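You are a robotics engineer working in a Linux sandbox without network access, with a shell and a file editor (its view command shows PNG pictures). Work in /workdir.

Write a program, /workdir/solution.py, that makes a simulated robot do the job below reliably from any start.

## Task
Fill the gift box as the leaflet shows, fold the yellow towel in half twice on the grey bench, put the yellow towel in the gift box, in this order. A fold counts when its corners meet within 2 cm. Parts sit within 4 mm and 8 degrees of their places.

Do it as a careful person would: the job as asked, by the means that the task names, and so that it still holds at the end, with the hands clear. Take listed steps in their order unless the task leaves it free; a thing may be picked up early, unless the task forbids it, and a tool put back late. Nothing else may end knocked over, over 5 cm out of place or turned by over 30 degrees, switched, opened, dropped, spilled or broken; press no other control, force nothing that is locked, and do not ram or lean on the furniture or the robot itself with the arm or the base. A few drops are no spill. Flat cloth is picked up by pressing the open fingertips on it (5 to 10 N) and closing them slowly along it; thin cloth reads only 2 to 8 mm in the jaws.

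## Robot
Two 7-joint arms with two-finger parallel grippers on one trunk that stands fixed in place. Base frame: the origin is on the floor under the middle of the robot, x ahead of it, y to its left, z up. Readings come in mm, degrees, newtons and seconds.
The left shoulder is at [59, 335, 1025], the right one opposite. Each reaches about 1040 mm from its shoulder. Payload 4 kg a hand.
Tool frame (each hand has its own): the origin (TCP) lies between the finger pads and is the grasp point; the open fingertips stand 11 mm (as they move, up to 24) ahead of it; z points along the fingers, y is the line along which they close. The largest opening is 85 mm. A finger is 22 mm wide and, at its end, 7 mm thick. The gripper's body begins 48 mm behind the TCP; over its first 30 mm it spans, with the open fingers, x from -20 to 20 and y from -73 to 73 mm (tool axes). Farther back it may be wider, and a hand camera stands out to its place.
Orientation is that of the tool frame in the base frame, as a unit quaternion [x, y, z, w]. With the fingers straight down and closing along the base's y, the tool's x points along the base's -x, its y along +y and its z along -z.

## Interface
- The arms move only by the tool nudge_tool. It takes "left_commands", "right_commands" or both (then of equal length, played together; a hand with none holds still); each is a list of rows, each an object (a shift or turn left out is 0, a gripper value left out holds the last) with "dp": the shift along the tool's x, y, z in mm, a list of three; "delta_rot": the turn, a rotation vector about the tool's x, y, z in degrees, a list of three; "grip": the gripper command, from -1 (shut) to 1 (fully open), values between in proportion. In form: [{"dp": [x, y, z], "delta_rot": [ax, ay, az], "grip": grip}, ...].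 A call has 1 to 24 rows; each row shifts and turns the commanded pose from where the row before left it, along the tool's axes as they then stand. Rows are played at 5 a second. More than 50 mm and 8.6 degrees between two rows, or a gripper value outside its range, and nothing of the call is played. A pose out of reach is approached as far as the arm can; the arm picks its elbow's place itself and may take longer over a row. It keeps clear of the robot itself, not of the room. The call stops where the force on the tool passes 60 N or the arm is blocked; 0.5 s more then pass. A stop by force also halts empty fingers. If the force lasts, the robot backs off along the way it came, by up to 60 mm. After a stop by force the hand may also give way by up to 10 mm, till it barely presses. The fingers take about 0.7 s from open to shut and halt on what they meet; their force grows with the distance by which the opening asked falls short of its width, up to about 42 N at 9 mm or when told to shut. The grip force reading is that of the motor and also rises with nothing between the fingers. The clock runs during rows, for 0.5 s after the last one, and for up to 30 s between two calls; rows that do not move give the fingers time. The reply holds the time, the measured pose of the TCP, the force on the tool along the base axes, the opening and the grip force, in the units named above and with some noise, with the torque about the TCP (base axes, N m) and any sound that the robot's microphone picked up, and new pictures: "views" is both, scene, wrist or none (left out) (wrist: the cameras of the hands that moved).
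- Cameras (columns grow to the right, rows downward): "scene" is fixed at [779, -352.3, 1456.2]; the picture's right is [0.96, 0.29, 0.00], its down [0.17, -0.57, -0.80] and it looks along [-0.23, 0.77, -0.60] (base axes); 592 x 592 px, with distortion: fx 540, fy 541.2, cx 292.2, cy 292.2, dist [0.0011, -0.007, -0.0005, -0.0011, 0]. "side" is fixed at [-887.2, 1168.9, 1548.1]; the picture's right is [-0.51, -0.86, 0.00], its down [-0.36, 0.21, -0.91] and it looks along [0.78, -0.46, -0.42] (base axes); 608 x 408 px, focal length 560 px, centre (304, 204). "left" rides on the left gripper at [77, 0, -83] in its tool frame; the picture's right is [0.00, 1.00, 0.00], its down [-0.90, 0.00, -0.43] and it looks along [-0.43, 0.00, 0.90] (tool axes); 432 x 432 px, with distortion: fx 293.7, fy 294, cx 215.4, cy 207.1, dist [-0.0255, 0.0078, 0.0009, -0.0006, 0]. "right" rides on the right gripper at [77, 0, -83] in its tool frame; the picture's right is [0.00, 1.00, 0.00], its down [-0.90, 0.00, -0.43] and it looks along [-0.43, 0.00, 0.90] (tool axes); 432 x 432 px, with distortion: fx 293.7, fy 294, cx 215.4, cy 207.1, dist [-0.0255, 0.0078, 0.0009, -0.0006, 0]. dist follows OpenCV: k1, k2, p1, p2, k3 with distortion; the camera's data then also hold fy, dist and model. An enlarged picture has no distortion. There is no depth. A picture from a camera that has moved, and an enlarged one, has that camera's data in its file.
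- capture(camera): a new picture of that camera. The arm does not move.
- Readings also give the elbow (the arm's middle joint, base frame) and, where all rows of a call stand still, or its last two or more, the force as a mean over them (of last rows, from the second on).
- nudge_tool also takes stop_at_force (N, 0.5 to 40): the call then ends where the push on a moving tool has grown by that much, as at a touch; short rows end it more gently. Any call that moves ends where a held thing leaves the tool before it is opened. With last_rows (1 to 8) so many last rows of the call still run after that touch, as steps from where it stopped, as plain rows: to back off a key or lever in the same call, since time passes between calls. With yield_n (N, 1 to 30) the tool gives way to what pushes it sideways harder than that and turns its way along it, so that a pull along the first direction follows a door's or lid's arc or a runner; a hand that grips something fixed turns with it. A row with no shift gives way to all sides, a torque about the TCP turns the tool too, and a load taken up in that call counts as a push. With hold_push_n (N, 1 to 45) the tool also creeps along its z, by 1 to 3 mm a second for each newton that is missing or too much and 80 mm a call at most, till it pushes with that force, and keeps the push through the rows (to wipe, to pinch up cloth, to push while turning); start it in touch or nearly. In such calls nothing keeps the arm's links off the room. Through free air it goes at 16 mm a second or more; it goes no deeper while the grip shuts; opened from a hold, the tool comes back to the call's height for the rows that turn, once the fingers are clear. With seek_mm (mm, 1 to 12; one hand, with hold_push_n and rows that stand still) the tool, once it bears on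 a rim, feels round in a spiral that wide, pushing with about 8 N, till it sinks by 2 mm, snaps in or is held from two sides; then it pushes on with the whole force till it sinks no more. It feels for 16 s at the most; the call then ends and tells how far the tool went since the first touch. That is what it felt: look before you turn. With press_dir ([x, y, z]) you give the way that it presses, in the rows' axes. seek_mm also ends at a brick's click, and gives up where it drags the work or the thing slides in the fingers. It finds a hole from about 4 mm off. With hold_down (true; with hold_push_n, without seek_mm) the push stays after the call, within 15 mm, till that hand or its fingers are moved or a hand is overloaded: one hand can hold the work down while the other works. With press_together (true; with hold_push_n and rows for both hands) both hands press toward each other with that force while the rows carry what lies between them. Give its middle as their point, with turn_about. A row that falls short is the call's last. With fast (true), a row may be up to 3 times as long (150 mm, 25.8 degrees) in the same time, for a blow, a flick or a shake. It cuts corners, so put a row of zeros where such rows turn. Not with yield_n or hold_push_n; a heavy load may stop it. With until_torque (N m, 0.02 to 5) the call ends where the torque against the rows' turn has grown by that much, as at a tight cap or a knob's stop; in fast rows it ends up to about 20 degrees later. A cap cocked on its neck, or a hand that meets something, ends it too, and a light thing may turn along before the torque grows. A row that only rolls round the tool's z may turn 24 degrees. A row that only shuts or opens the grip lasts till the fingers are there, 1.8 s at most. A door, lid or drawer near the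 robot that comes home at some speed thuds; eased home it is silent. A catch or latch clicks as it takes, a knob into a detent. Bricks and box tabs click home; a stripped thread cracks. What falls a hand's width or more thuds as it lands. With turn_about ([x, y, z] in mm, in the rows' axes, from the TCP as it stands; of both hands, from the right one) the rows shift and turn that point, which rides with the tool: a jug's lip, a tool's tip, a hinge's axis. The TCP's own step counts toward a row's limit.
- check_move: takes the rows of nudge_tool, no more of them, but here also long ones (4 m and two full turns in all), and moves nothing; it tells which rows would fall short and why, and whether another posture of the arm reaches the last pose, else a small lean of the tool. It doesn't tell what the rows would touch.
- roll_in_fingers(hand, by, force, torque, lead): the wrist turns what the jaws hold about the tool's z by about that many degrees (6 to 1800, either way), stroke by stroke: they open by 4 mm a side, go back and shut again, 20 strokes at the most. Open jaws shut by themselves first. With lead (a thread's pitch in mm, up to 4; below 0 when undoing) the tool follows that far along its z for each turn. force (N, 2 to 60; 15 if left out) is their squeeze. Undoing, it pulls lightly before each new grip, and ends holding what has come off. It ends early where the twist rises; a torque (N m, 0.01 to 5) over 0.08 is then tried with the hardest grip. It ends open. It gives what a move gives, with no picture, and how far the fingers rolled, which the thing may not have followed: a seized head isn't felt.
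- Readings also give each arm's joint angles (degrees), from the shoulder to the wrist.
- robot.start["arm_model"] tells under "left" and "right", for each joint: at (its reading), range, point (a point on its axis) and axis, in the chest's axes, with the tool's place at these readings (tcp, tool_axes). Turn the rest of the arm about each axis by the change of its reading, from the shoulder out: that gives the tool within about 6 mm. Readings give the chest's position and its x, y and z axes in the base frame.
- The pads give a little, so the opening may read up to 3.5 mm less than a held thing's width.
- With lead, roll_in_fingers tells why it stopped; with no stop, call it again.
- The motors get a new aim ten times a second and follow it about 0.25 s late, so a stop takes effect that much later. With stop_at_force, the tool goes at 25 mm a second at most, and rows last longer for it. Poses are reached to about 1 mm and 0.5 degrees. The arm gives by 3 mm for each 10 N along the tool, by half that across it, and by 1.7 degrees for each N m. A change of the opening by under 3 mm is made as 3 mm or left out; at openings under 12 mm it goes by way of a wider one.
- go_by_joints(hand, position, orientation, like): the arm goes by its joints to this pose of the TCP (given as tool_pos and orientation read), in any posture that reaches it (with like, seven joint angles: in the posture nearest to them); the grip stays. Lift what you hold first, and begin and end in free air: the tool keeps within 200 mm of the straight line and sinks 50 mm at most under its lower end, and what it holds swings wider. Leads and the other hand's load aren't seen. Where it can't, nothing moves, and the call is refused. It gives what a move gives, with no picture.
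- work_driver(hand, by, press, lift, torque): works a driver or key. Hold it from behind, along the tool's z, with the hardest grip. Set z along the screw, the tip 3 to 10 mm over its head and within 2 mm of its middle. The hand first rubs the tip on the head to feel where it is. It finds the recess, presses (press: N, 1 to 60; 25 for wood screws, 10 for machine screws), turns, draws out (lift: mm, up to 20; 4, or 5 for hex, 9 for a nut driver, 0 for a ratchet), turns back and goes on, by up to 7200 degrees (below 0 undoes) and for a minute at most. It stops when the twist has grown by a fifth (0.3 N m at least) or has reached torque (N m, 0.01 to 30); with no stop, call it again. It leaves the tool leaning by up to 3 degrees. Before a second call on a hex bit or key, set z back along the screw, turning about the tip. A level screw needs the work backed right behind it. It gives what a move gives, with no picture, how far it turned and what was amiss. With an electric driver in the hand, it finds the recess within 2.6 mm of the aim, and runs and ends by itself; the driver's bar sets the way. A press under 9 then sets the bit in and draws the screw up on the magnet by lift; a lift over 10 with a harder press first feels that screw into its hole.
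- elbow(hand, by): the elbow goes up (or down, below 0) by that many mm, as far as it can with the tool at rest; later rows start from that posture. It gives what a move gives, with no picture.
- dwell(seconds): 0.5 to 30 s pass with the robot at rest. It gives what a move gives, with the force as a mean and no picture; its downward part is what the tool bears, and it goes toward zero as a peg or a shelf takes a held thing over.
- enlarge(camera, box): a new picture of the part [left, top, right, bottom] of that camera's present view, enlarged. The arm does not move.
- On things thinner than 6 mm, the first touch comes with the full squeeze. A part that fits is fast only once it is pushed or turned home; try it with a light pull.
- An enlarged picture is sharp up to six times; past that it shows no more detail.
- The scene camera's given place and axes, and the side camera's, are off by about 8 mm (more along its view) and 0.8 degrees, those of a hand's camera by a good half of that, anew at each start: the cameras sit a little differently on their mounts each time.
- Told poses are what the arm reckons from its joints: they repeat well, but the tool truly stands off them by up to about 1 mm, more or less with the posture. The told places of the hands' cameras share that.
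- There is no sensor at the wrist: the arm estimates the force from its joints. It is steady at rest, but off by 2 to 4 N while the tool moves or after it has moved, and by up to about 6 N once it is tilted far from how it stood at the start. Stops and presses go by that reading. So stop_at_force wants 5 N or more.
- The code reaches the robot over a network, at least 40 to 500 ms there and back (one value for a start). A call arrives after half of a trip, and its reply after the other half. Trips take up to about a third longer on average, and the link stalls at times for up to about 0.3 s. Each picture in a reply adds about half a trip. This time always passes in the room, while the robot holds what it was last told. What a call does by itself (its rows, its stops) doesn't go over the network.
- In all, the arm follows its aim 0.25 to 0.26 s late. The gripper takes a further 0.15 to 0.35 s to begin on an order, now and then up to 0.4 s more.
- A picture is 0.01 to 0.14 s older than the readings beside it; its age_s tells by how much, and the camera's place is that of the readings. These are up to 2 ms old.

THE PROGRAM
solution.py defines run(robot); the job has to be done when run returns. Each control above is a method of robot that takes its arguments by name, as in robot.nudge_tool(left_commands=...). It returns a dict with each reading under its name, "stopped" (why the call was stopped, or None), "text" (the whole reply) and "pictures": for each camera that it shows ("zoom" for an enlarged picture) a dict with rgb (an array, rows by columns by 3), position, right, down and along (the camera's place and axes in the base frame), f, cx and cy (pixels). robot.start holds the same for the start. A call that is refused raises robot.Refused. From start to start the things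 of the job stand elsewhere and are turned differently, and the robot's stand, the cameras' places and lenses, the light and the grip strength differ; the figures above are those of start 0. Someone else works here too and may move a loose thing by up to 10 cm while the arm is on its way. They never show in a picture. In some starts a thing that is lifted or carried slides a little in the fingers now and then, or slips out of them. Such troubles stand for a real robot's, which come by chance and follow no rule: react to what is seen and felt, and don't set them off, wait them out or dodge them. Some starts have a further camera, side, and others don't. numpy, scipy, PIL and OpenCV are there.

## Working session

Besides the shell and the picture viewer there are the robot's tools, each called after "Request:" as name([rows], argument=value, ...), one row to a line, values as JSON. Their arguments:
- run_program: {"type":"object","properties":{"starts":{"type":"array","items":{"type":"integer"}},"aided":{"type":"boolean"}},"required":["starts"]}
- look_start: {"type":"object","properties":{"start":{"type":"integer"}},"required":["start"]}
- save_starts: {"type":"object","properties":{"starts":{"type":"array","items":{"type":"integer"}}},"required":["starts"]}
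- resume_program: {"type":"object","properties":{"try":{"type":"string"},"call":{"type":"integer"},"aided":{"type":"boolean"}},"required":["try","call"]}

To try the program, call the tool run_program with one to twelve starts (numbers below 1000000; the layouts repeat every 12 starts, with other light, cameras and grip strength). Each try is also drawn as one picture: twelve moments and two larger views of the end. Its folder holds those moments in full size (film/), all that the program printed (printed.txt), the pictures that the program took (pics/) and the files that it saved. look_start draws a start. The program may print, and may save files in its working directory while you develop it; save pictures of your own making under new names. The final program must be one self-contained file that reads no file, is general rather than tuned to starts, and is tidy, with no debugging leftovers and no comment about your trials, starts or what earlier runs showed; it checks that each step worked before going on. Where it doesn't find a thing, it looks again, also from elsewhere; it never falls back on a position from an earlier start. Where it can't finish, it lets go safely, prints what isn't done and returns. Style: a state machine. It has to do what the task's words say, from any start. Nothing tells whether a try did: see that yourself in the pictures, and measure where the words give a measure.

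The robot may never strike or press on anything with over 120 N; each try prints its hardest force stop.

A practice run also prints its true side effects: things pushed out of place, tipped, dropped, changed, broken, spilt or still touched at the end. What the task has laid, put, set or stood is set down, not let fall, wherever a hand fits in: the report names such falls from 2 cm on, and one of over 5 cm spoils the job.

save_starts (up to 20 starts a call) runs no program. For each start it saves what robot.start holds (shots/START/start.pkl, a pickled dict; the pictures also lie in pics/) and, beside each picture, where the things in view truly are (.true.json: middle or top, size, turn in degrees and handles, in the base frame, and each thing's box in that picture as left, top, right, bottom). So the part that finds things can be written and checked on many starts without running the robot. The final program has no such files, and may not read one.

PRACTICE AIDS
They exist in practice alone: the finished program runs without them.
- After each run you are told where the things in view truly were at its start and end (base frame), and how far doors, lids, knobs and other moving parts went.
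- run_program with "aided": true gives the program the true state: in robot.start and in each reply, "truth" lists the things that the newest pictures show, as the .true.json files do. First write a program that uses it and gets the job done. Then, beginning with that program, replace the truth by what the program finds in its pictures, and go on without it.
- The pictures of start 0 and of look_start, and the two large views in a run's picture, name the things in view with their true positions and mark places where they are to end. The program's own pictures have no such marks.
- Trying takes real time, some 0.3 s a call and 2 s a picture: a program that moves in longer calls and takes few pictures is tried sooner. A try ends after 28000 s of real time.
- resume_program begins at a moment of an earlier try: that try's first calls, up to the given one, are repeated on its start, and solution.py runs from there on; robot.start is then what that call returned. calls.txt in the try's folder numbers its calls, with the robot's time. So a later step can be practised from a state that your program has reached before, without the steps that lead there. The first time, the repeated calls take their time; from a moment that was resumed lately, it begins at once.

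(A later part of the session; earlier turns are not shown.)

```bash
cd /workdir/dev; for f in e23.py x_base.py x1.py x2.py d_exp.py d_rec.py mk mx m_job1.py; do echo "#### $f"; cat $f; done
```

```text
#### e23.py
def run(robot):
    rig = Rig(robot, BENCH)
    if 'scene' not in rig.lenses: rig.look('scene')
    s = Cloth(rig, *true_bounds(rig)); note('MIDDLE', s.lane.p[0], np.array(s.bounds))
    box = truth(rig, 'gift box'); bay = rig.base * Pose(at_height(box['centre'], 744), turn(UP, box['yaw'])) * Pose([49, 0, 0])
    state, rounds = 'open', 0
    while robot.clock < LIMIT + 70 * (state != 'open'):
        try:
            s.stand_by(); ring = s.survey(z=dict(open=4, once=9, twice=14)[state]); note('STATE', state, corners(rig).round())
            if state != 'open':
                o = Oblong(ring); note('OBLONG', o.frame.p, azimuth(o.frame.R[:, 0]), o.size, o.overall, str(round(o.fill, 3)))
                if state == 'once': s.fold_again(o); state = 'twice'; continue
                s.carry(o, bay); return
            hem = near_hem(ring); found = s.free_tips(ring); s.tell(found)
            if hem:
                note('HEM', np.array(hem))
                if hem[1][1] < 42: s.fold_once(*hem); state = 'once'
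                else:
                    mid = (hem[0] + hem[1]) / 2; s.slide(mid + 35 * AWAY, level(s.spot(0, 22, 0) - at_height([mid[0], hem[1][1]], 0)))
                continue
            rounds += 1; top = not found or rounds % 4 == 0
            s.pinch(s.pinch_top(ring) if top else s.pinch_left(min(found, key=lambda t: t.flaw)))
            s.pinch(s.pinch_right(s.wipe_end(top)))
            for turn_ in range(3):
                width = s.stretch()
                if width < SHORT + 5 and turn_: s.lay_flat(width); break
                s.lay_wide(width); tip = s.next_corner() if turn_ < 2 else None
                if tip is None: s.lay_aside(); break
                s.pinch(s.pinch_left(tip, 140, 150, -15))
        except (Trouble, robot.Refused) as e:
            note('TROUBLE', e); s.set_down(); state = 'open'
LIMIT = 170
#### x_base.py
MOUNTS = {-46: [4.9774, 4.0327, -3.0233, -0.0062, 0.0022, 0.0009], -64: [6.3827, -5.7595, -2.2931, -0.0068, -0.0067, 0.0062]}
def I(x): return str(np.round(x).astype(int).tolist()).replace(' ', '')
def S(s, tag, *arms):
    C = corners(s.rig); line = f"{tag} {s.rig.robot.clock:.0f} " + ' '.join(f'{a.name[0].upper()}{I(s.grasp(a))}w{a.width:.1f}' for a in arms) + ' ' + (I(C) if C is not None else '')
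    note(line); print(line)
def gaps(s, tag):
    C = corners(s.rig); g = lambda i, j: f'{i}{j}:{I((C[j] - C[i])[:2])}'
    line = f"{tag} " + ' '.join(g(i, j) for i, j in ((0, 1), (3, 2)) + (((0, 3), (1, 2), (0, 2), (1, 3)) if tag != 'GAP1' else ()))
    worst = max(norm((C[i] - C[j])[:2]) for i, j in (((0, 1), (3, 2)) if tag == 'GAP1' else ((0, 1), (3, 2), (0, 3), (1, 2), (0, 2), (1, 3))))
    note(line, f'worst {worst:.0f}'); print(line, f'worst {worst:.0f}')
def begin(robot):
    rig = Rig(robot, BENCH)
    if 'scene' not in rig.lenses: rig.look('scene')
    key = int(truth(rig, 'gift box')['yaw'])
    s = Cloth(rig, *true_bounds(rig))
    for arm in (rig.left, rig.right):
        if arm.width < 15: arm.opening = 0.0
    box = truth(rig, 'gift box'); s.bay = rig.base * Pose(at_height(box['centre'], 744), turn(UP, box['yaw'])) * Pose([49, 0, 0])
    if key in MOUNTS: rig.mounts['left'][:] = MOUNTS[key]; note('MOUNTED', MOUNTS[key])
    else:
        p = Packing(rig); rig.travel(rig.right, RIGHT_PARKED); p.find_box(); p.calibrate(); print('MOUNT', key, rig.mounts['left'].round(4).tolist())
        s.stand_by(); s.survey()
    return s
#### x1.py
def fold1(s, a, b):
    along = unit(level(b - a)); inward = np.cross(UP, along); ahead = azimuth(inward); L, R = s.left, s.right
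    s.pinch({L: Pinch.across(L, a + 14 * along, inward, tool_down(ahead - 90, 2, ahead), inward),
             R: Pinch.across(R, b - 14 * along, inward, tool_down(ahead + 90, 2, ahead), along)})
    S(s, 'PINCH', L, R); half = s.apart() / 2
    s.two_hands(s.lane, -half, half, [(50, 50, 0, 10), (50, 200, 0, 30), (10, 400, 15, 35), (-60, 400, 15, 25)], 200.0, 90.0)
    s.two_hands(s.lane, -half, half, [(-60, 270, 10, 15), (90, 235, 10, 35), (255, 228, 5, 60)], 150.0, 90.0); S(s, 'DRAG', L, R)
    s.two_hands(s.lane, -half, half, [(272, 180, -15, 62)], 100.0, 90.0); S(s, 'DOWN', L, R)
    hem = Pose(s.spot(0, 35, 0))
    for way in WAYS:
        hem = s.lower_hem(hem); print('HEM', I(hem.apply([[-140, 0, 0], [140, 0, 0]])[:, :2]))
        top = hem * Pose([0, 210, 0], turn(UP, -SKEW)) * Pose([0, -210, 0])
        s.two_hands(top, -half, half, way, 110.0, 90.0); S(s, str(way[-1][:2]), L, R)
    s.slip_out([L, R], hem.R @ [0, -20, 12], 50.0); S(s, 'OPEN'); gaps(s, 'GAP1')
SKEW = 2.7
WAYS = [[(190, 160, -15, 55)], [(160, 135, -10, 45), (120, 100, 0, 35)], [(75, 55, 0, 25)], [(45, 32, 0, 20)], [(27, 22, 0, 15)]]
def run(robot):
    s = begin(robot); hem = near_hem(s.survey()); print('NEAR', I(np.array(hem))); S(s, 'START')
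    fold1(s, *hem)
    s.stand_by(); o = Oblong(s.survey(z=9)); print('OBLONG', I(o.frame.p), round(azimuth(o.frame.R[:, 0]), 1), I(o.size), I(o.overall))
#### x2.py
def fold2(s, ring):
    L, R, rig = s.left, s.right, s.rig
    o = Oblong(ring); nl, nr, fr = (bounding_corner(ring, o.frame, w) for w in ((-1, -1), (1, -1), (1, 1)))
    print('CORNERS', I(nl), I(nr), I(fr))
    way = unit(nl - nr); mid = (nr + nl - 11.5 * way) / 2; side = unit(fr - nr); inward = np.cross(UP, side); ahead = np.cross(way, UP)
    def axes(tilt, lean): return turn(-inward, lean) @ tool_down(azimuth(side), tilt, azimuth(inward))
    edges = {L: fr - 24 * side, R: nr + 14 * side}
    s.pinch({L: Pinch.across(L, edges[L], inward, axes(7, 0), inward, drift=0.5), R: Pinch.across(R, edges[R], inward, axes(7, 20), inward, drift=0.5)})
    S(s, 'PINCH', L, R)
    shy = np.clip(-0.2 * (nl[0] + 140), 0, 10)
    def path(r): return [(45, 25, 5, 5, 25), (80, 70, 0, 0, 30), (r, r - 38, 0, 5, 33), (r + 45, 72, 0, 10 + shy, 32), (2 * r - 39, 36, 0, 15 + shy, 30)]
    P = {a: path((mid - edges[a]) @ way) for a in (L, R)}
    for sl in (slice(0, 1), slice(1, 3), slice(3, 5)):
        rig.go({L: [touching(L, edges[L] + d * way + z * UP, axes(tilt, 0), inward) for d, z, tilt, _, _ in P[L][sl]],
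                R: [touching(R, edges[R] + d * way + z * UP, axes(tilt, lean), inward, 716) for d, z, _, tilt, lean in P[R][sl]]}, speed=100.0)
        S(s, 'AT', L, R)
    s.slip_out([L, R], 45 * way + 5 * UP, 55.0); S(s, 'OPEN'); gaps(s, 'GAP2')
def inspect(s, corner):
    for side, tilt in ((90, -25), (225, 25), (180, 30), (270, 25)):
        try:
            s.rig.travel(s.left, viewpoint(s.left, corner + 12 * UP, side, tilt, 250)); s.rig.look('left'); s.rig.look_at('left', corner + 12 * UP, 55)
        except Trouble as e: print(e)
def carry(s, stack, bay):
    arm, width, rig = s.left, stack.size[0], s.rig
    inward, grip = stack.frame.R[:, 1], 0.42 * width
    ahead = azimuth(inward)
    s.pinch({arm: Pinch.across(arm, stack.frame.apply([grip, 0, 0]), inward, tool_down(ahead - 90, 16, ahead), inward, bite=48.0, drift=0.5, clear=32.0)}, push=8.0)
    S(s, 'PINCH', arm)
    skew = 90 - angle_between(arm.pose.R[:, 0], UP); start = s.grasp(arm)
    rig.go({arm: [touching(arm, start + [0, 0, z] + d * inward, turn(inward, -skew) @ tool_down(ahead - 90, tilt, ahead), inward) for d, z, tilt in ((15, 45, 10), (70, 150, 5), (120, 260, 0))]}, speed=110.0)
    S(s, 'LIFT', arm)
    if bay.R[:, 1] @ (bay.p - arm.kin.shoulder) < 0: bay = Pose(bay.p, bay.R @ turn(UP, 180))
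    ahead = azimuth(bay.R[:, 1])
    way = [touching(arm, bay.apply([grip - width / 2, y, z]), tool_down(ahead - 90, tilt, ahead), span=716)
           for y, z, tilt in ((95, 290, 0), (105, 185, 0), (70, 150, 0), (5, 100, 0), (-35, 62, 3), (-52, 32, 5))]
    rig.travel(arm, way[0], way[1:]); S(s, 'OVER', arm)
    rig.go({arm: way[1:]}, speed=110.0); S(s, 'DOWN', arm)
    s.slip_out([arm], bay.R @ [0, -18, 14], 58.0); S(s, 'LAID'); gaps(s, 'GAP3'); rig.look_at('scene', bay.p, 200)
def run(robot):
    s = begin(robot); ring = outline(s.rig.look('left'), 7); S(s, 'START')
    fold2(s, ring)
    s.rig.travel(s.right, PARKED); o = Oblong(s.survey(-70, z=14)); print('OBLONG', I(o.frame.p), round(azimuth(o.frame.R[:, 0]), 1), I(o.size), I(o.overall))
    inspect(s, o.frame.p)
    carry(s, o, s.bay)
#### d_exp.py

BENCH = Pose(510 * heading(45) + 740 * UP, turn(UP, -45))
def truth(rig, name, key='centre'):
    for t in rig.readings.get('truth', []):
        if t['name'] == name and key in t: return t
def corners(rig):
    t = truth(rig, 'yellow towel')
    return None if t is None else rig.base.apply(t['own_corners'])
def near_corner(rig, p):
    C = corners(rig)
    if C is None: return None
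    i = int(np.argmin(np.linalg.norm(C - p, axis=1))); return f'c{i}{(C[i] - p).round().astype(int).tolist()}'
def true_rect(rig, t):
    P = rig.base * Pose(t.get('centre', t.get('top')), turn(UP, t['yaw']))
    return P.apply([[a * t['size'][0] / 2, b * t['size'][1] / 2, 0] for a, b in ((-1, -1), (1, -1), (1, 1), (-1, 1))])
def true_bounds(rig):
    c = true_rect(rig, truth(rig, 'gift box')); e = np.vstack([np.linspace(c[i], c[i - 1], 60) for i in range(4)]); b = e[e[:, 1] < 270, 0].min(); k = truth(rig, 'keepsake board')
    k = true_rect(rig, k)[:, 0].max() if k else b - 410
    return k, b
def true_error(rig, part, pose):
    for t in rig.readings.get('truth', []):
        if t['name'].startswith(part.colour) and 'centre' in t:
            return f"err{(pose.p - rig.base.apply(t['centre'])).round(1).tolist()} tilt {angle_between(pose.R[:, 2], UP):.1f}/{t['tilt']}".replace(', ', ',')
#### d_rec.py


import pickle, time as _time, traceback
class TimeUp(BaseException): pass
class Recorder:
    def __init__(s, robot):
        s._r, s.start, s.Refused, s.log, s.n = robot, robot.start, robot.Refused, [], 0
        s.log.append(('start', {}, s.strip(robot.start))); s.t0 = _time.time()
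        s.f = open('log.txt', 'w'); s.clock = 0
    def strip(s, r):
        r = dict(r); r['pictures'] = {k: {a: b for a, b in p.items() if a != 'rgb'} for k, p in r.get('pictures', {}).items()}
        return r
    def note(s, *a):
        s.f.write(f'[{s.n} {s.clock:.1f}] ' + ' '.join(str(np.round(x, 1).tolist()) if isinstance(x, (np.ndarray, float)) else str(x) for x in a) + '\n'); s.f.flush()
    def __getattr__(s, name):
        def f(**kw):
            t = _time.time()
            if t - s.t0 > globals().get('REAL_LIMIT', 1300): raise TimeUp()
            try: r = getattr(s._r, name)(**kw)
            except s.Refused as e:
                s.note('REFUSED', name, str(e)[:300]); raise
            s.n += 1; s.clock = r.get('clock', s.clock)
            s.log.append((name, kw, s.strip(r)))
            hands = [h for h in ('left', 'right') if h + '_commands' in kw or kw.get('hand') == h]
            msg = ' '.join(f"{h[0]}{r[h+'_tool_pos']} w{r[h+'_width']} F{r[h+'_force']} J{[round(a) for a in r[h+'_joint angles']]}" for h in hands if h + '_tool_pos' in r)
            opt = {k: v for k, v in kw.items() if not k.endswith('commands') and k not in ('position', 'orientation', 'like', 'hand')}
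            s.note('  .', name[:5], opt or '', msg, r['stopped'] or '', r.get('sound', '') or '', f'({_time.time()-t:.0f}s)')
            odd = [l for l in r['text'].split('\n') if not l.startswith(('clock', 'left_', 'right_', 'chest', 'taken')) and 'joints allow' not in l and 'times; it' not in l and l != r['stopped']]
            if odd: s.note('  !', odd)
            return r
        return f
    def save(s):
        s.note('real', _time.time() - s.t0)
        pickle.dump(s.log, open('log.pkl', 'wb'))
note = None
def run(robot, _run=run):
    global note
    rec = Recorder(robot); note = rec.note
    try: _run(rec)
    except TimeUp: print('time up')
    except Exception:
        rec.note(traceback.format_exc()); print(traceback.format_exc()[-80:])
    finally: rec.save()
#### mk
#!/bin/sh
cd /workdir/dev; cat m_geo.py m_kin.py m_rig.py d_exp.py "$@" d_rec.py > ../solution.py; python3 -m py_compile ../solution.py; date
#### mx
#!/bin/sh
/workdir/dev/mk m_col.py m_out.py m_box.py m_part.py m_hand.py m_plan.py m_pack.py m_cloth.py x_base.py "$@"
#### m_job1.py


# ---------------------------------------------------------------- the job

class Job:
    """The state machine. Each state does one step, checks it, and returns the next state."""

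    def __init__(self, robot):
        self.rig = Rig(robot, BENCH)
        self.packing = Packing(self.rig)
        self.setbacks, self.moves = 0, 0
        self.plan = None

    def run(self):
        state = self.prepare
        while state:
            try:
                state = state()
            except (Trouble, self.rig.robot.Refused) as trouble:
                note('TROUBLE', state.__name__, trouble)  #D
                self.setbacks += 1
                state = self.recovery(state) if self.setbacks < 7 else None

    def recovery(self, state):
        if state == self.prepare:
            return self.prepare
        if self.packing.held:
            return self.aim_again if state == self.put_in else self.put_down
        return self.look_again

    def prepare(self):
        self.rig.travel(self.rig.right, RIGHT_PARKED)
        self.packing.find_box()
        self.packing.calibrate()
        return self.choose

    def look_again(self):
        self.packing.back_off()
        self.packing.take_stock()
        return self.choose

    def choose(self):
        packing = self.packing
        part = packing.next_part()
        if part is None:
            return self.check_parts
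        if part not in packing.loose:
            packing.take_stock()
            return self.choose
        self.plan = packing.plan(part)
        return self.take

    def take(self):
        part, move, into_pocket = self.plan
        self.packing.take(part, move)
        return self.put_in if into_pocket else self.set_aside

    def put_in(self):
        self.packing.insert(self.plan[1].put, 0.6)
        return self.choose

    def aim_again(self):
        """Finds the box anew with the part in the hand, and tries its pocket once more."""
        packing = self.packing
        packing.back_off()
        packing.find_box()
        reach = packing.way_to(alike(packing.part, packing.box * seat(packing.part)))
        if reach is None:
            return self.put_down
        packing.insert(reach, 0.28)
        return self.choose

    def set_aside(self):
        self.packing.set_aside(self.plan[1].put)
        return self.choose

    def put_down(self):
        self.packing.back_off()
        self.packing.put_down()
        return self.choose

    def check_parts(self):
        self.packing.check_box()
        return self.choose if self.packing.next_part() else None


def run(robot):
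    job = Job(robot); job.run(); print('seated', len(job.packing.seated), 'setbacks', job.setbacks)
    p = job.packing
    if len(p.seated) == 8 and p.box.p[0] % 2 < 0.7:
        p.seated = [q for q in p.seated if q.colour not in ('green', 'pink', 'black', 'blue')]
        p.survey([q for q in PARTS if q not in p.seated], p.box.apply([-92, 0, 0])[0], SURVEY_SIDES[0]); note('RESEEN', len(p.seated))
```

```bash
cd /workdir/dev; cat m_col.py m_out.py m_box.py m_hand.py
```

```text
# ---------------------------------------------------------------- colours

GREY = 150.0
# Hue, its leeway, and the least chroma (as a share of the bench's brightness) and saturation of each colour.
COLOURS = {"green": (126, 30, 0.15, 0.2), "orange": (21, 9.5, 0.2, 0.58), "pink": (334, 17, 0.2, 0.17), "purple": (268, 22, 0.1, 0.15),
           "blue": (224, 14, 0.14, 0.25), "red": (2, 12, 0.22, 0.33), "teal": (174, 26, 0.15, 0.25),
           "wood": (36, 6.5, 0.15, 0.24), "navy": (224, 16, 0.07, 0.3)}


def cached(function):
    def lookup(view, *key):
        if (function, *key) not in view.cache:
            view.cache[(function, *key)] = function(view, *key)
        return view.cache[(function, *key)]
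    return lookup


def ramp(excess, width):
    return np.clip(0.5 + excess / width, 0, 1).astype(np.float32)


def sample(image, pixels):
    """The image's values at these places; zero outside it."""
    pixels = np.asarray(pixels, np.float32)
    flat = pixels.reshape(-1, pixels.shape[-2], 2)
    return cv2.remap(image, flat, None, cv2.INTER_LINEAR).reshape(pixels.shape[:-1] + image.shape[2:])


@cached
def balanced(view):
    """The picture as floats, with the colour cast taken out and the bench's grey at a fixed brightness."""
    rgb = cv2.GaussianBlur(view.rgb, (0, 0), 0.7).astype(np.float32)
    if view.whole:
        grid = np.stack(np.meshgrid(*(np.arange(8, n - 8, 6) for n in view.size)), axis=-1)
        there = sample(balanced(view.whole), view.whole.project(view.pose.p + 1e4 * view.rays(grid)))
        return rgb * (there.mean(axis=(0, 1)) / sample(rgb, grid).mean(axis=(0, 1))).astype(np.float32)
    total = rgb.sum(axis=2) + 20
    grey = rgb[(np.ptp(rgb, axis=2) / total < 0.07) & (total > 200) & (rgb.max(axis=2) < 250)]
    if len(grey) < 500:
        return rgb
    return rgb / np.median(grey / grey.mean(axis=1, keepdims=True), axis=0) * np.float32(GREY / np.percentile(grey.mean(axis=1), 65))


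@cached
def shades(view):
    """Hue, saturation and brightness."""
    return cv2.split(cv2.cvtColor(balanced(view).astype(np.float32) / GREY, cv2.COLOR_RGB2HSV))


@cached
def tint(view, name):
    """From 0 to 1: how surely each pixel has the named colour."""
    hue, saturation, value = shades(view)
    if name == "black":
        r, g, b = cv2.split(balanced(view) / GREY)
        return np.minimum.reduce([ramp(0.44 - value, 0.12), ramp(0.12 - saturation * value, 0.05), ramp(0.03 - g + (r + b) / 2, 0.02)])
    if name == "white":
        return np.minimum(ramp(value - 1.12, 0.15), ramp(0.16 - saturation, 0.08))
    middle, leeway, chroma, least = COLOURS[name]
    return np.minimum.reduce([ramp(leeway - np.abs(wrap(hue - middle)), 4), ramp(saturation * value - chroma, 0.05), ramp(saturation - least, 0.08)])


def flat_matches(view, image, z, template, count=1, step=4.0):
    """The poses at which a flat pattern, template(x, y), best matches the image laid on the level z; best first."""
    reach = view.on_level(view.c, z)[:2] + np.array([[-560.0], [560.0]])
    x, y = np.meshgrid(*(np.arange(low, high, step) for low, high in reach.T))
    plan = sample(image, view.project(np.stack([x, y, np.full_like(x, z)], axis=-1)))
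    u, v = np.meshgrid(*[np.arange(-220.0, 221.0, step)] * 2)
    found = []
    for yaw in range(0, 360, 4):
        c, s, _ = heading(yaw)
        score = cv2.matchTemplate(plan, template(c * u + s * v, c * v - s * u).astype(np.float32), cv2.TM_CCORR)
        _, best, _, corner = cv2.minMaxLoc(score)
        found.append((best * step ** 2, Pose([*(reach[0] + 220 + step * np.array(corner)), 0.0], turn(UP, yaw))))
    scores = np.array([score for score, _ in found])
    peaks = [match for match, top in zip(found, ndimage.maximum_filter1d(scores, 9, mode="wrap")) if match[0] == top]
    return sorted(peaks, key=lambda match: -match[0])[:count]


# ---------------------------------------------------------------- seeing the towel

SHORT, LONG = 280.0, 420.0


def towel_mask(view):
    r, g, b = np.moveaxis(balanced(view), 2, 0)
    depth, hue = (g - b) / (g + 15), (g - b) / np.maximum(r - b, 1.0)
    sure = (depth > 0.5) & (hue > 0.55) & (hue < 1.4)
    likely = sure | ((depth > 0.2) & (hue > 0.68) & (hue < 1.4))
    likely |= (depth > 0.17) & (hue > 0.55) & (hue < 1.4) & (ndimage.distance_transform_edt(~ndimage.binary_opening(likely)) < 6)
    labels, n = ndimage.label(cv2.morphologyEx(likely.astype(np.uint8), cv2.MORPH_OPEN, np.ones((3, 3))))
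    votes = np.bincount(labels[sure & (labels > 0)], minlength=2)
    if votes.max() < 60:
        raise Trouble("the towel is not in view")
    return ndimage.binary_fill_holes(labels == votes.argmax())


def contour(mask):
    return max(cv2.findContours(mask.astype(np.uint8), cv2.RETR_EXTERNAL, cv2.CHAIN_APPROX_NONE)[0], key=len)[:, 0].astype(float)


def resample(points, step):
    closed = np.vstack([points, points[:1]])
    s = np.concatenate([[0], np.cumsum(np.linalg.norm(np.diff(closed, axis=0), axis=1))])
    t = np.arange(0, s[-1], step)
    return np.column_stack([np.interp(t, s, closed[:, i]) for i in range(points.shape[1])])


def outline(view, z):
    points = view.on_level(ndimage.gaussian_filter1d(contour(towel_mask(view)), 1.2, axis=0, mode="wrap"), z)
    if cv2.contourArea(points[:, :2].astype(np.float32), oriented=True) < 0:
        points = points[::-1]
    return resample(points, 2.0)


class Tip:
    """A convex corner of an outline, with the two edges that leave it."""

    def __init__(self, ring, i):
        self.edges, self.runs, self.paths, middles, self.bend = [], [], [], [], 0.0
        for way in (1, -1):
            path = ring[(i + way * np.arange(min(170, len(ring) // 2))) % len(ring)]
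            near = path[3:17]
            d = np.linalg.svd(near - near.mean(axis=0))[2][0]
            d = d * np.sign(d @ (near[-1] - near[0]))
            self.bend = max(self.bend, np.abs((near - near.mean(axis=0)) @ np.cross(UP, d)).max())
            n = 17
            while n < len(path):
                chord = unit(path[n] - path[3])
                if np.abs((path[3:n] - path[3]) @ np.cross(UP, chord)).max() > 2.0 + 0.05 * n:
                    break
                n += 1
            self.edges.append(d), self.runs.append(2.0 * max(n - 3, 10)), self.paths.append(path), middles.append(near.mean(axis=0))
        self.angle = angle_between(*self.edges)
        t = np.linalg.lstsq(np.column_stack([self.edges[0], -self.edges[1]]), middles[1] - middles[0], rcond=None)[0]
        self.p = middles[0] + t[0] * self.edges[0]
        self.blunt = norm(self.p - ring[i])
        if self.blunt > 5:
            self.p = ring[i]
        self.inward = unit(unit(self.paths[0][14] - self.p) + unit(self.paths[1][14] - self.p))
        self.flaw = abs(self.angle - 90) / 12 + max(0, self.blunt - 2.5) / 2 + max(0, self.bend - 0.8) / 1.0


def tips(ring):
    ahead, behind = unit(np.roll(ring, -8, axis=0) - ring), unit(ring - np.roll(ring, 8, axis=0))
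    bend = np.degrees(np.arctan2(np.cross(behind, ahead)[:, 2], (behind * ahead).sum(axis=1)))
    peaks = np.flatnonzero((bend == ndimage.maximum_filter1d(bend, 13, mode="wrap")) & (bend > 45))
    return [Tip(ring, i) for i in peaks]


def near_end(ring):
    """The tips at the left and the right end of the side of the outline that faces the robot."""
    front = [t for t in tips(ring) if t.p[1] < ring[:, 1].min() + 110]
    if not front:
        return None, None
    return min(front, key=lambda t: 0.7 * t.p[1] + t.p[0]), min(front, key=lambda t: 0.7 * t.p[1] - t.p[0])


def near_hem(ring):
    """The ends of a whole short hem that lies flat and faces the robot, or None."""
    a, b = near_end(ring)
    if a is None or not SHORT - 20 < norm(b.p - a.p) < SHORT + 25:
        return None
    hem = Pose(a.p, turn(UP, azimuth(b.p - a.p)))
    x, y, _ = hem.local(ring).T
    front = (x > 20) & (x < SHORT - 20) & (y < 50)
    sides = [(y > 15) & (y < 80) & (np.abs(x - end) < 60) for end in (0, SHORT)]
    if min(side.sum() for side in sides) < 15 or np.ptp(y[front]) > 14 or max(np.ptp(x[side]) for side in sides) > 20:
        return None
    slope, start = np.polyfit(x[front], y[front], 1)
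    ends = [np.median(x[side & (y < 45)]) for side in sides]
    return [hem.apply([end, start + slope * end, 0]) for end in ends] if abs(ends[1] - ends[0] - SHORT) < 14 else None


class Oblong:
    """The rectangle that fits an outline: its frame at the near left corner, its size, and how well it is filled."""

    def __init__(self, ring):
        flat = ring[:, :2].astype(np.float32)
        R = turn(UP, (cv2.minAreaRect(flat)[2] + 45) % 90 - 45)
        for _ in range(2):
            local = ring @ R
            low, high = local.min(axis=0), local.max(axis=0)
            inner = (local > low + 0.12 * (high - low)) & (local < high - 0.12 * (high - low))
            lower = local < (low + high) / 2
            sides = [[local[inner[:, 1 - i] & (lower[:, i] == first)] for first in (True, False)] for i in (0, 1)]
            slopes = [np.polyfit(side[:, 1 - i], side[:, i], 1)[0] * (1 if i else -1) for i in (0, 1) for side in sides[i]]
            R, fitted = R @ turn(UP, math.degrees(np.median(slopes))), R
        low, high = ([np.median(sides[i][k][:, i]) for i in (0, 1)] for k in (0, 1))
        self.frame, self.size = Pose(fitted @ [*low, 0.0], fitted), np.subtract(high, low)
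        self.overall = np.ptp(local[:, :2], axis=0)
        self.fill = cv2.contourArea(flat) / self.overall.prod()


def bounding_corner(ring, frame, ways):
    """The corner of the box round the outline's layers, at the end that these signs of the frame's x and y point to."""
    local = (frame.local(ring) * [*ways, 1])[:, :2]
    near = local[np.abs(local - local[local.sum(axis=1).argmax()]).max(axis=1) < 32]
    return frame.apply([*(np.percentile(near, 92, axis=0) * ways), 0.0])


# ---------------------------------------------------------------- seeing the gift box

BOX = np.array([290.0, 270.0, 36.0])
INSERT_TOP, INSERT_EDGE, POCKET_DEPTH = 34.0, -43.8, 20.0
# Each part's pocket in the box's frame: x, y and its length and width (or diameter), as the leaflet shows them.
POCKETS = {"pink": (-117.0, 101.5, 45.0, 21.1), "purple": (-117.0, 36.5, 41.2, 31.2),
           "green": (-117.0, -32.5, 44.0), "orange": (-117.0, -100.5, 39.0),
           "teal": (-62.1, 100.5, 20.0), "black": (-62.1, 33.5, 20.0), "blue": (-62.1, -33.5, 20.0), "red": (-62.1, -100.5, 20.0)}


def insert_edges():
    """Points on the edges of the insert's top, the way to their dark side, and how far each can be trusted."""
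    edges = []
    for x, y, *size in POCKETS.values():
        middle = np.array([x, y, INSERT_TOP])
        if len(size) == 1:
            edges += [(middle + heading(a) * size[0] / 2, -heading(a), 1.0) for a in range(0, 360, 15)]
            continue
        for k in range(4):
            out, half = size[k % 2] / 2, size[1 - k % 2] / 2 - 3
            edges += [(middle + heading(90 * k) * out + heading(90 * k + 90) * t, -heading(90 * k), 1.0) for t in np.linspace(-half, half, 7)]
    for y in np.linspace(-125, 125, 30):
        edges += [([INSERT_EDGE, y, INSERT_TOP], heading(0), 1.0), ([-142.3, y, INSERT_TOP], heading(180), 0.1)]
    for x in np.linspace(-135, -50, 12):
        edges += [([x, 132.0, INSERT_TOP], heading(90), 0.1), ([x, -132.0, INSERT_TOP], heading(-90), 0.1)]
    return [np.array(column) for column in zip(*edges)]


EDGE_POINTS, EDGE_WAYS, EDGE_TRUST = insert_edges()


def edge_hits(view, box, reach):
    """Where the picture steps from light to dark near each of the insert's edge points, and which of them are clear."""
    points, ways = box.apply(EDGE_POINTS), EDGE_WAYS @ box.R.T
    t, step = np.linspace(-reach - 2, reach + 2, 45, retstep=True)
    pixels = view.project(points[:, None] + t[:, None] * ways[:, None])
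    colour = sample(balanced(view), pixels)
    grey, rows = colour.mean(axis=2), np.arange(len(points))
    fall = -ndimage.gaussian_filter1d(grey, 0.5 / step, axis=1, order=1) / step
    i = fall[:, 2:-2].argmax(axis=1) + 2
    a, b, c = fall[rows, i - 1], fall[rows, i], fall[rows, i + 1]
    shift = t[i] + step * np.clip((a - c) / (2 * (a - 2 * b + c) - 1e-6), -1, 1)
    light = colour[rows, np.maximum(i - int(1.5 / step), 0)]
    clear = (b > 4) & view.inside(pixels, 2).all(axis=1) & (np.ptp(light, axis=1) < 0.2 * light.max(axis=1))
    clear &= light.mean(axis=1) > 0.65 * np.percentile(light.mean(axis=1), 80)
    return view.project(points + shift[:, None] * ways), clear


def fit_box(views, box, in_view, calibrate=False, reaches=(8.0, 4.0, 2.0, 1.2)):
    """The box's pose from the insert's edges, the share of the edge points in view that agree with it, and their number.

    in_view(view, box) tells which edge points show. With `calibrate` the camera's mount and the box's height are fitted too."""
    mount, spread = views[0].mount, np.array([4.0, 4.0, 4.0, 0.008, 0.008, 0.008])
    for reach in reaches:
        shown = [in_view(view, box) for view in views]
        hits = [(pixels, clear & shows) for shows, (pixels, clear) in zip(shown, (edge_hits(view, box, reach) for view in views))]
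        trust = np.concatenate([EDGE_TRUST[clear] for _, clear in hits])

        def moved(x):
            return box.nudged(np.array([x[0], x[1], x[3] if calibrate else 0.0, 0, 0, x[2] / 100]))

        def misses(x):
            if calibrate:
                mount[:] = x[4:] * spread
            pose = moved(x)
            return np.concatenate([((pose.local(view.on_level(pixels[clear], pose.p[2] + INSERT_TOP)) - EDGE_POINTS[clear])
                                    * EDGE_WAYS[clear]).sum(axis=1) for view, (pixels, clear) in zip(views, hits)])

        start = np.r_[np.zeros(4), mount / spread] if calibrate else np.zeros(3)
        x = optimize.least_squares(lambda x: np.r_[misses(x) * np.sqrt(trust), 0.01 * x[:4], 0.2 * x[4:]], start,
                                   loss="cauchy", f_scale=reach / 5, ftol=1e-4).x
        agreeing = int((np.abs(misses(x)) < np.where(trust == 1, 0.6, 1.2)).sum())
        box = moved(x)
    return box, agreeing / max(np.sum(shown), 1), int(np.sum(shown))


def box_pattern(seated, x, y):
    """What the box looks like from above, in the channels navy and light."""
    within = (np.abs(x) < BOX[0] / 2) & (np.abs(y) < BOX[1] / 2)
    around = (np.abs(x) < BOX[0] / 2 + 12) & (np.abs(y) < BOX[1] / 2 + 12) & ~within
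    insert, pockets = within & (x < INSERT_EDGE), np.zeros(x.shape, bool)
    for px, py, *size in (POCKETS[part.colour] for part in PARTS if part not in seated):
        pockets |= (np.abs(x - px) < 0.45 * size[0]) & (np.abs(y - py) < 0.45 * size[-1])
    return np.dstack([0.5 * within - insert - 0.3 * around, insert - 3.0 * pockets - 0.5 * (around & (x < INSERT_EDGE))])


def seat(part):
    """Where the part sits when it is in, in the box's frame."""
    x, y, *_ = POCKETS[part.colour]
    return Pose([x, y, INSERT_TOP - POCKET_DEPTH + part.solid.half[2]])


def filling_scores(view, seated, p, R, fine):
    """How much of their own colours these parts cover, above their pockets' rims, with the box at each of these places."""
    total = 0.0
    for part in seated:
        (points, areas), middle = part.skins[fine], seat(part).apply(part.lift * UP)
        shown = points[:, 2] + middle[2] > INSERT_TOP
        total += coverage(view, evidence(view, part), (points[shown], areas[shown]), p + R @ middle, R)[0]
    return total


def find_box(view, in_view, seated, last=None):
    """The pose of the box with these parts in it, from one picture; None if it is not there."""
    image = np.dstack([2 * tint(view, "navy") - 1, np.clip((shades(view)[2] - 1.0) / 0.15, -1, 1)])
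    poses = [pose for _, pose in flat_matches(view, image, INSERT_TOP, functools.partial(box_pattern, seated), 3)] + ([last] if last else [])
    if len(seated) >= 4:
        score, box = max((settle(functools.partial(filling_scores, view, seated), pose, (12, 12, 0), (0, 0, 3), 12) for pose in poses),
                         key=lambda fit: fit[0])
        fitted, share, count = fit_box([view], box, in_view, reaches=(3.0, 2.0, 1.5))
        note('FINDBOX', round(score), box.p, azimuth(box.R[:, 0]), f'{share:.2f}', count)  #D
        return None if score < 300 * len(seated) else fitted if share > 0.5 and norm(fitted.p - box.p) < 4 else box
    fits = [fit_box([view], pose, in_view, reaches=(10.0, 8.0, 4.0, 2.0, 1.5)) for pose in poses]
    note('FINDBOX', [(round(float(f[1]), 2), f[2]) for f in fits])  #D
    box, share, count = max(fits, key=lambda fit: fit[1] * fit[2])
    return box if share > 0.4 and count > 40 else None


# ---------------------------------------------------------------- the hand's shape

def finger_reach(opening):
    """How far the fingertips stand ahead of the tool's origin."""
    return 24 - 13 * (opening / 85) ** 2.6


def finger_pieces(opening):
    """The corners of convex pieces that hold the fingers, their links and the palm, in the tool's frame."""
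    w, reach = opening / 2, finger_reach(opening)
    sections = [(11, w, w + 7.5, reach), (11, w, w + 14, reach - 37), (14, w - 4, w + 32, reach - 46), (20, 8, max(w + 32, 62), -65), (20, 0, 66, -90)]
    rings = [np.array([[a * x, y, z] for a, y in ((-1, near), (1, near), (1, far), (-1, far))]) for x, near, far, z in sections]
    fingers = [np.vstack(pair) * [1, side, 1] for pair in zip(rings, rings[1:]) for side in (-1, 1)]
    return fingers + [Solid((40, 76, 42)).corners() - 69 * UP]


@functools.lru_cache(None)
def hand_points(opening):
    """Points all over the hand, its camera and the wrist, in the tool's frame."""
    def block(low, high, step):
        size = np.subtract(high, low)
        return Solid(size + step).skin(step)[0].clip(-size / 2, size / 2) + np.add(low, high) / 2

    points = []
    for piece, step in zip(finger_pieces(opening), (5, 5, 8, 8, 11, 11, 12, 12)):
        a, b = piece[:4], piece[4:]
        for t in np.linspace(0, 1, 1 + math.ceil(abs(a[0, 2] - b[0, 2]) / step)):
            ring = a + t * (b - a)
            points += [np.linspace(p, q, math.ceil(norm(q - p) / step), endpoint=False) for p, q in zip(ring, np.roll(ring, 1, axis=0))]
    points += [block((-20, -38, -80), (20, 38, -48), 12), block((62, -18, -126), (102, 18, -78), 12), block((-56, -21, -130), (-30, 21, -86), 12),
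               block((40, -47, -166), (82, 47, -128), 16), Solid((82, 82, 70), 82).skin(13)[0] - 113 * UP, Solid((92, 92, 200), 92).skin(22)[0] - 245 * UP]
    return np.vstack(points)


def clearance(points, obstacles, enough=12.0):
    """How near these points come to the bench or to any of the solids, up to `enough`."""
    gap = min(enough, points[:, 2].min() + 1.5)
    for solid, pose in obstacles:
        near = points[np.abs(points - pose.p).max(axis=1) < norm(solid.half) + gap]
        if len(near) and gap > 0:
            gap = min(gap, solid.distance(pose.local(near)).min())
    return gap
```

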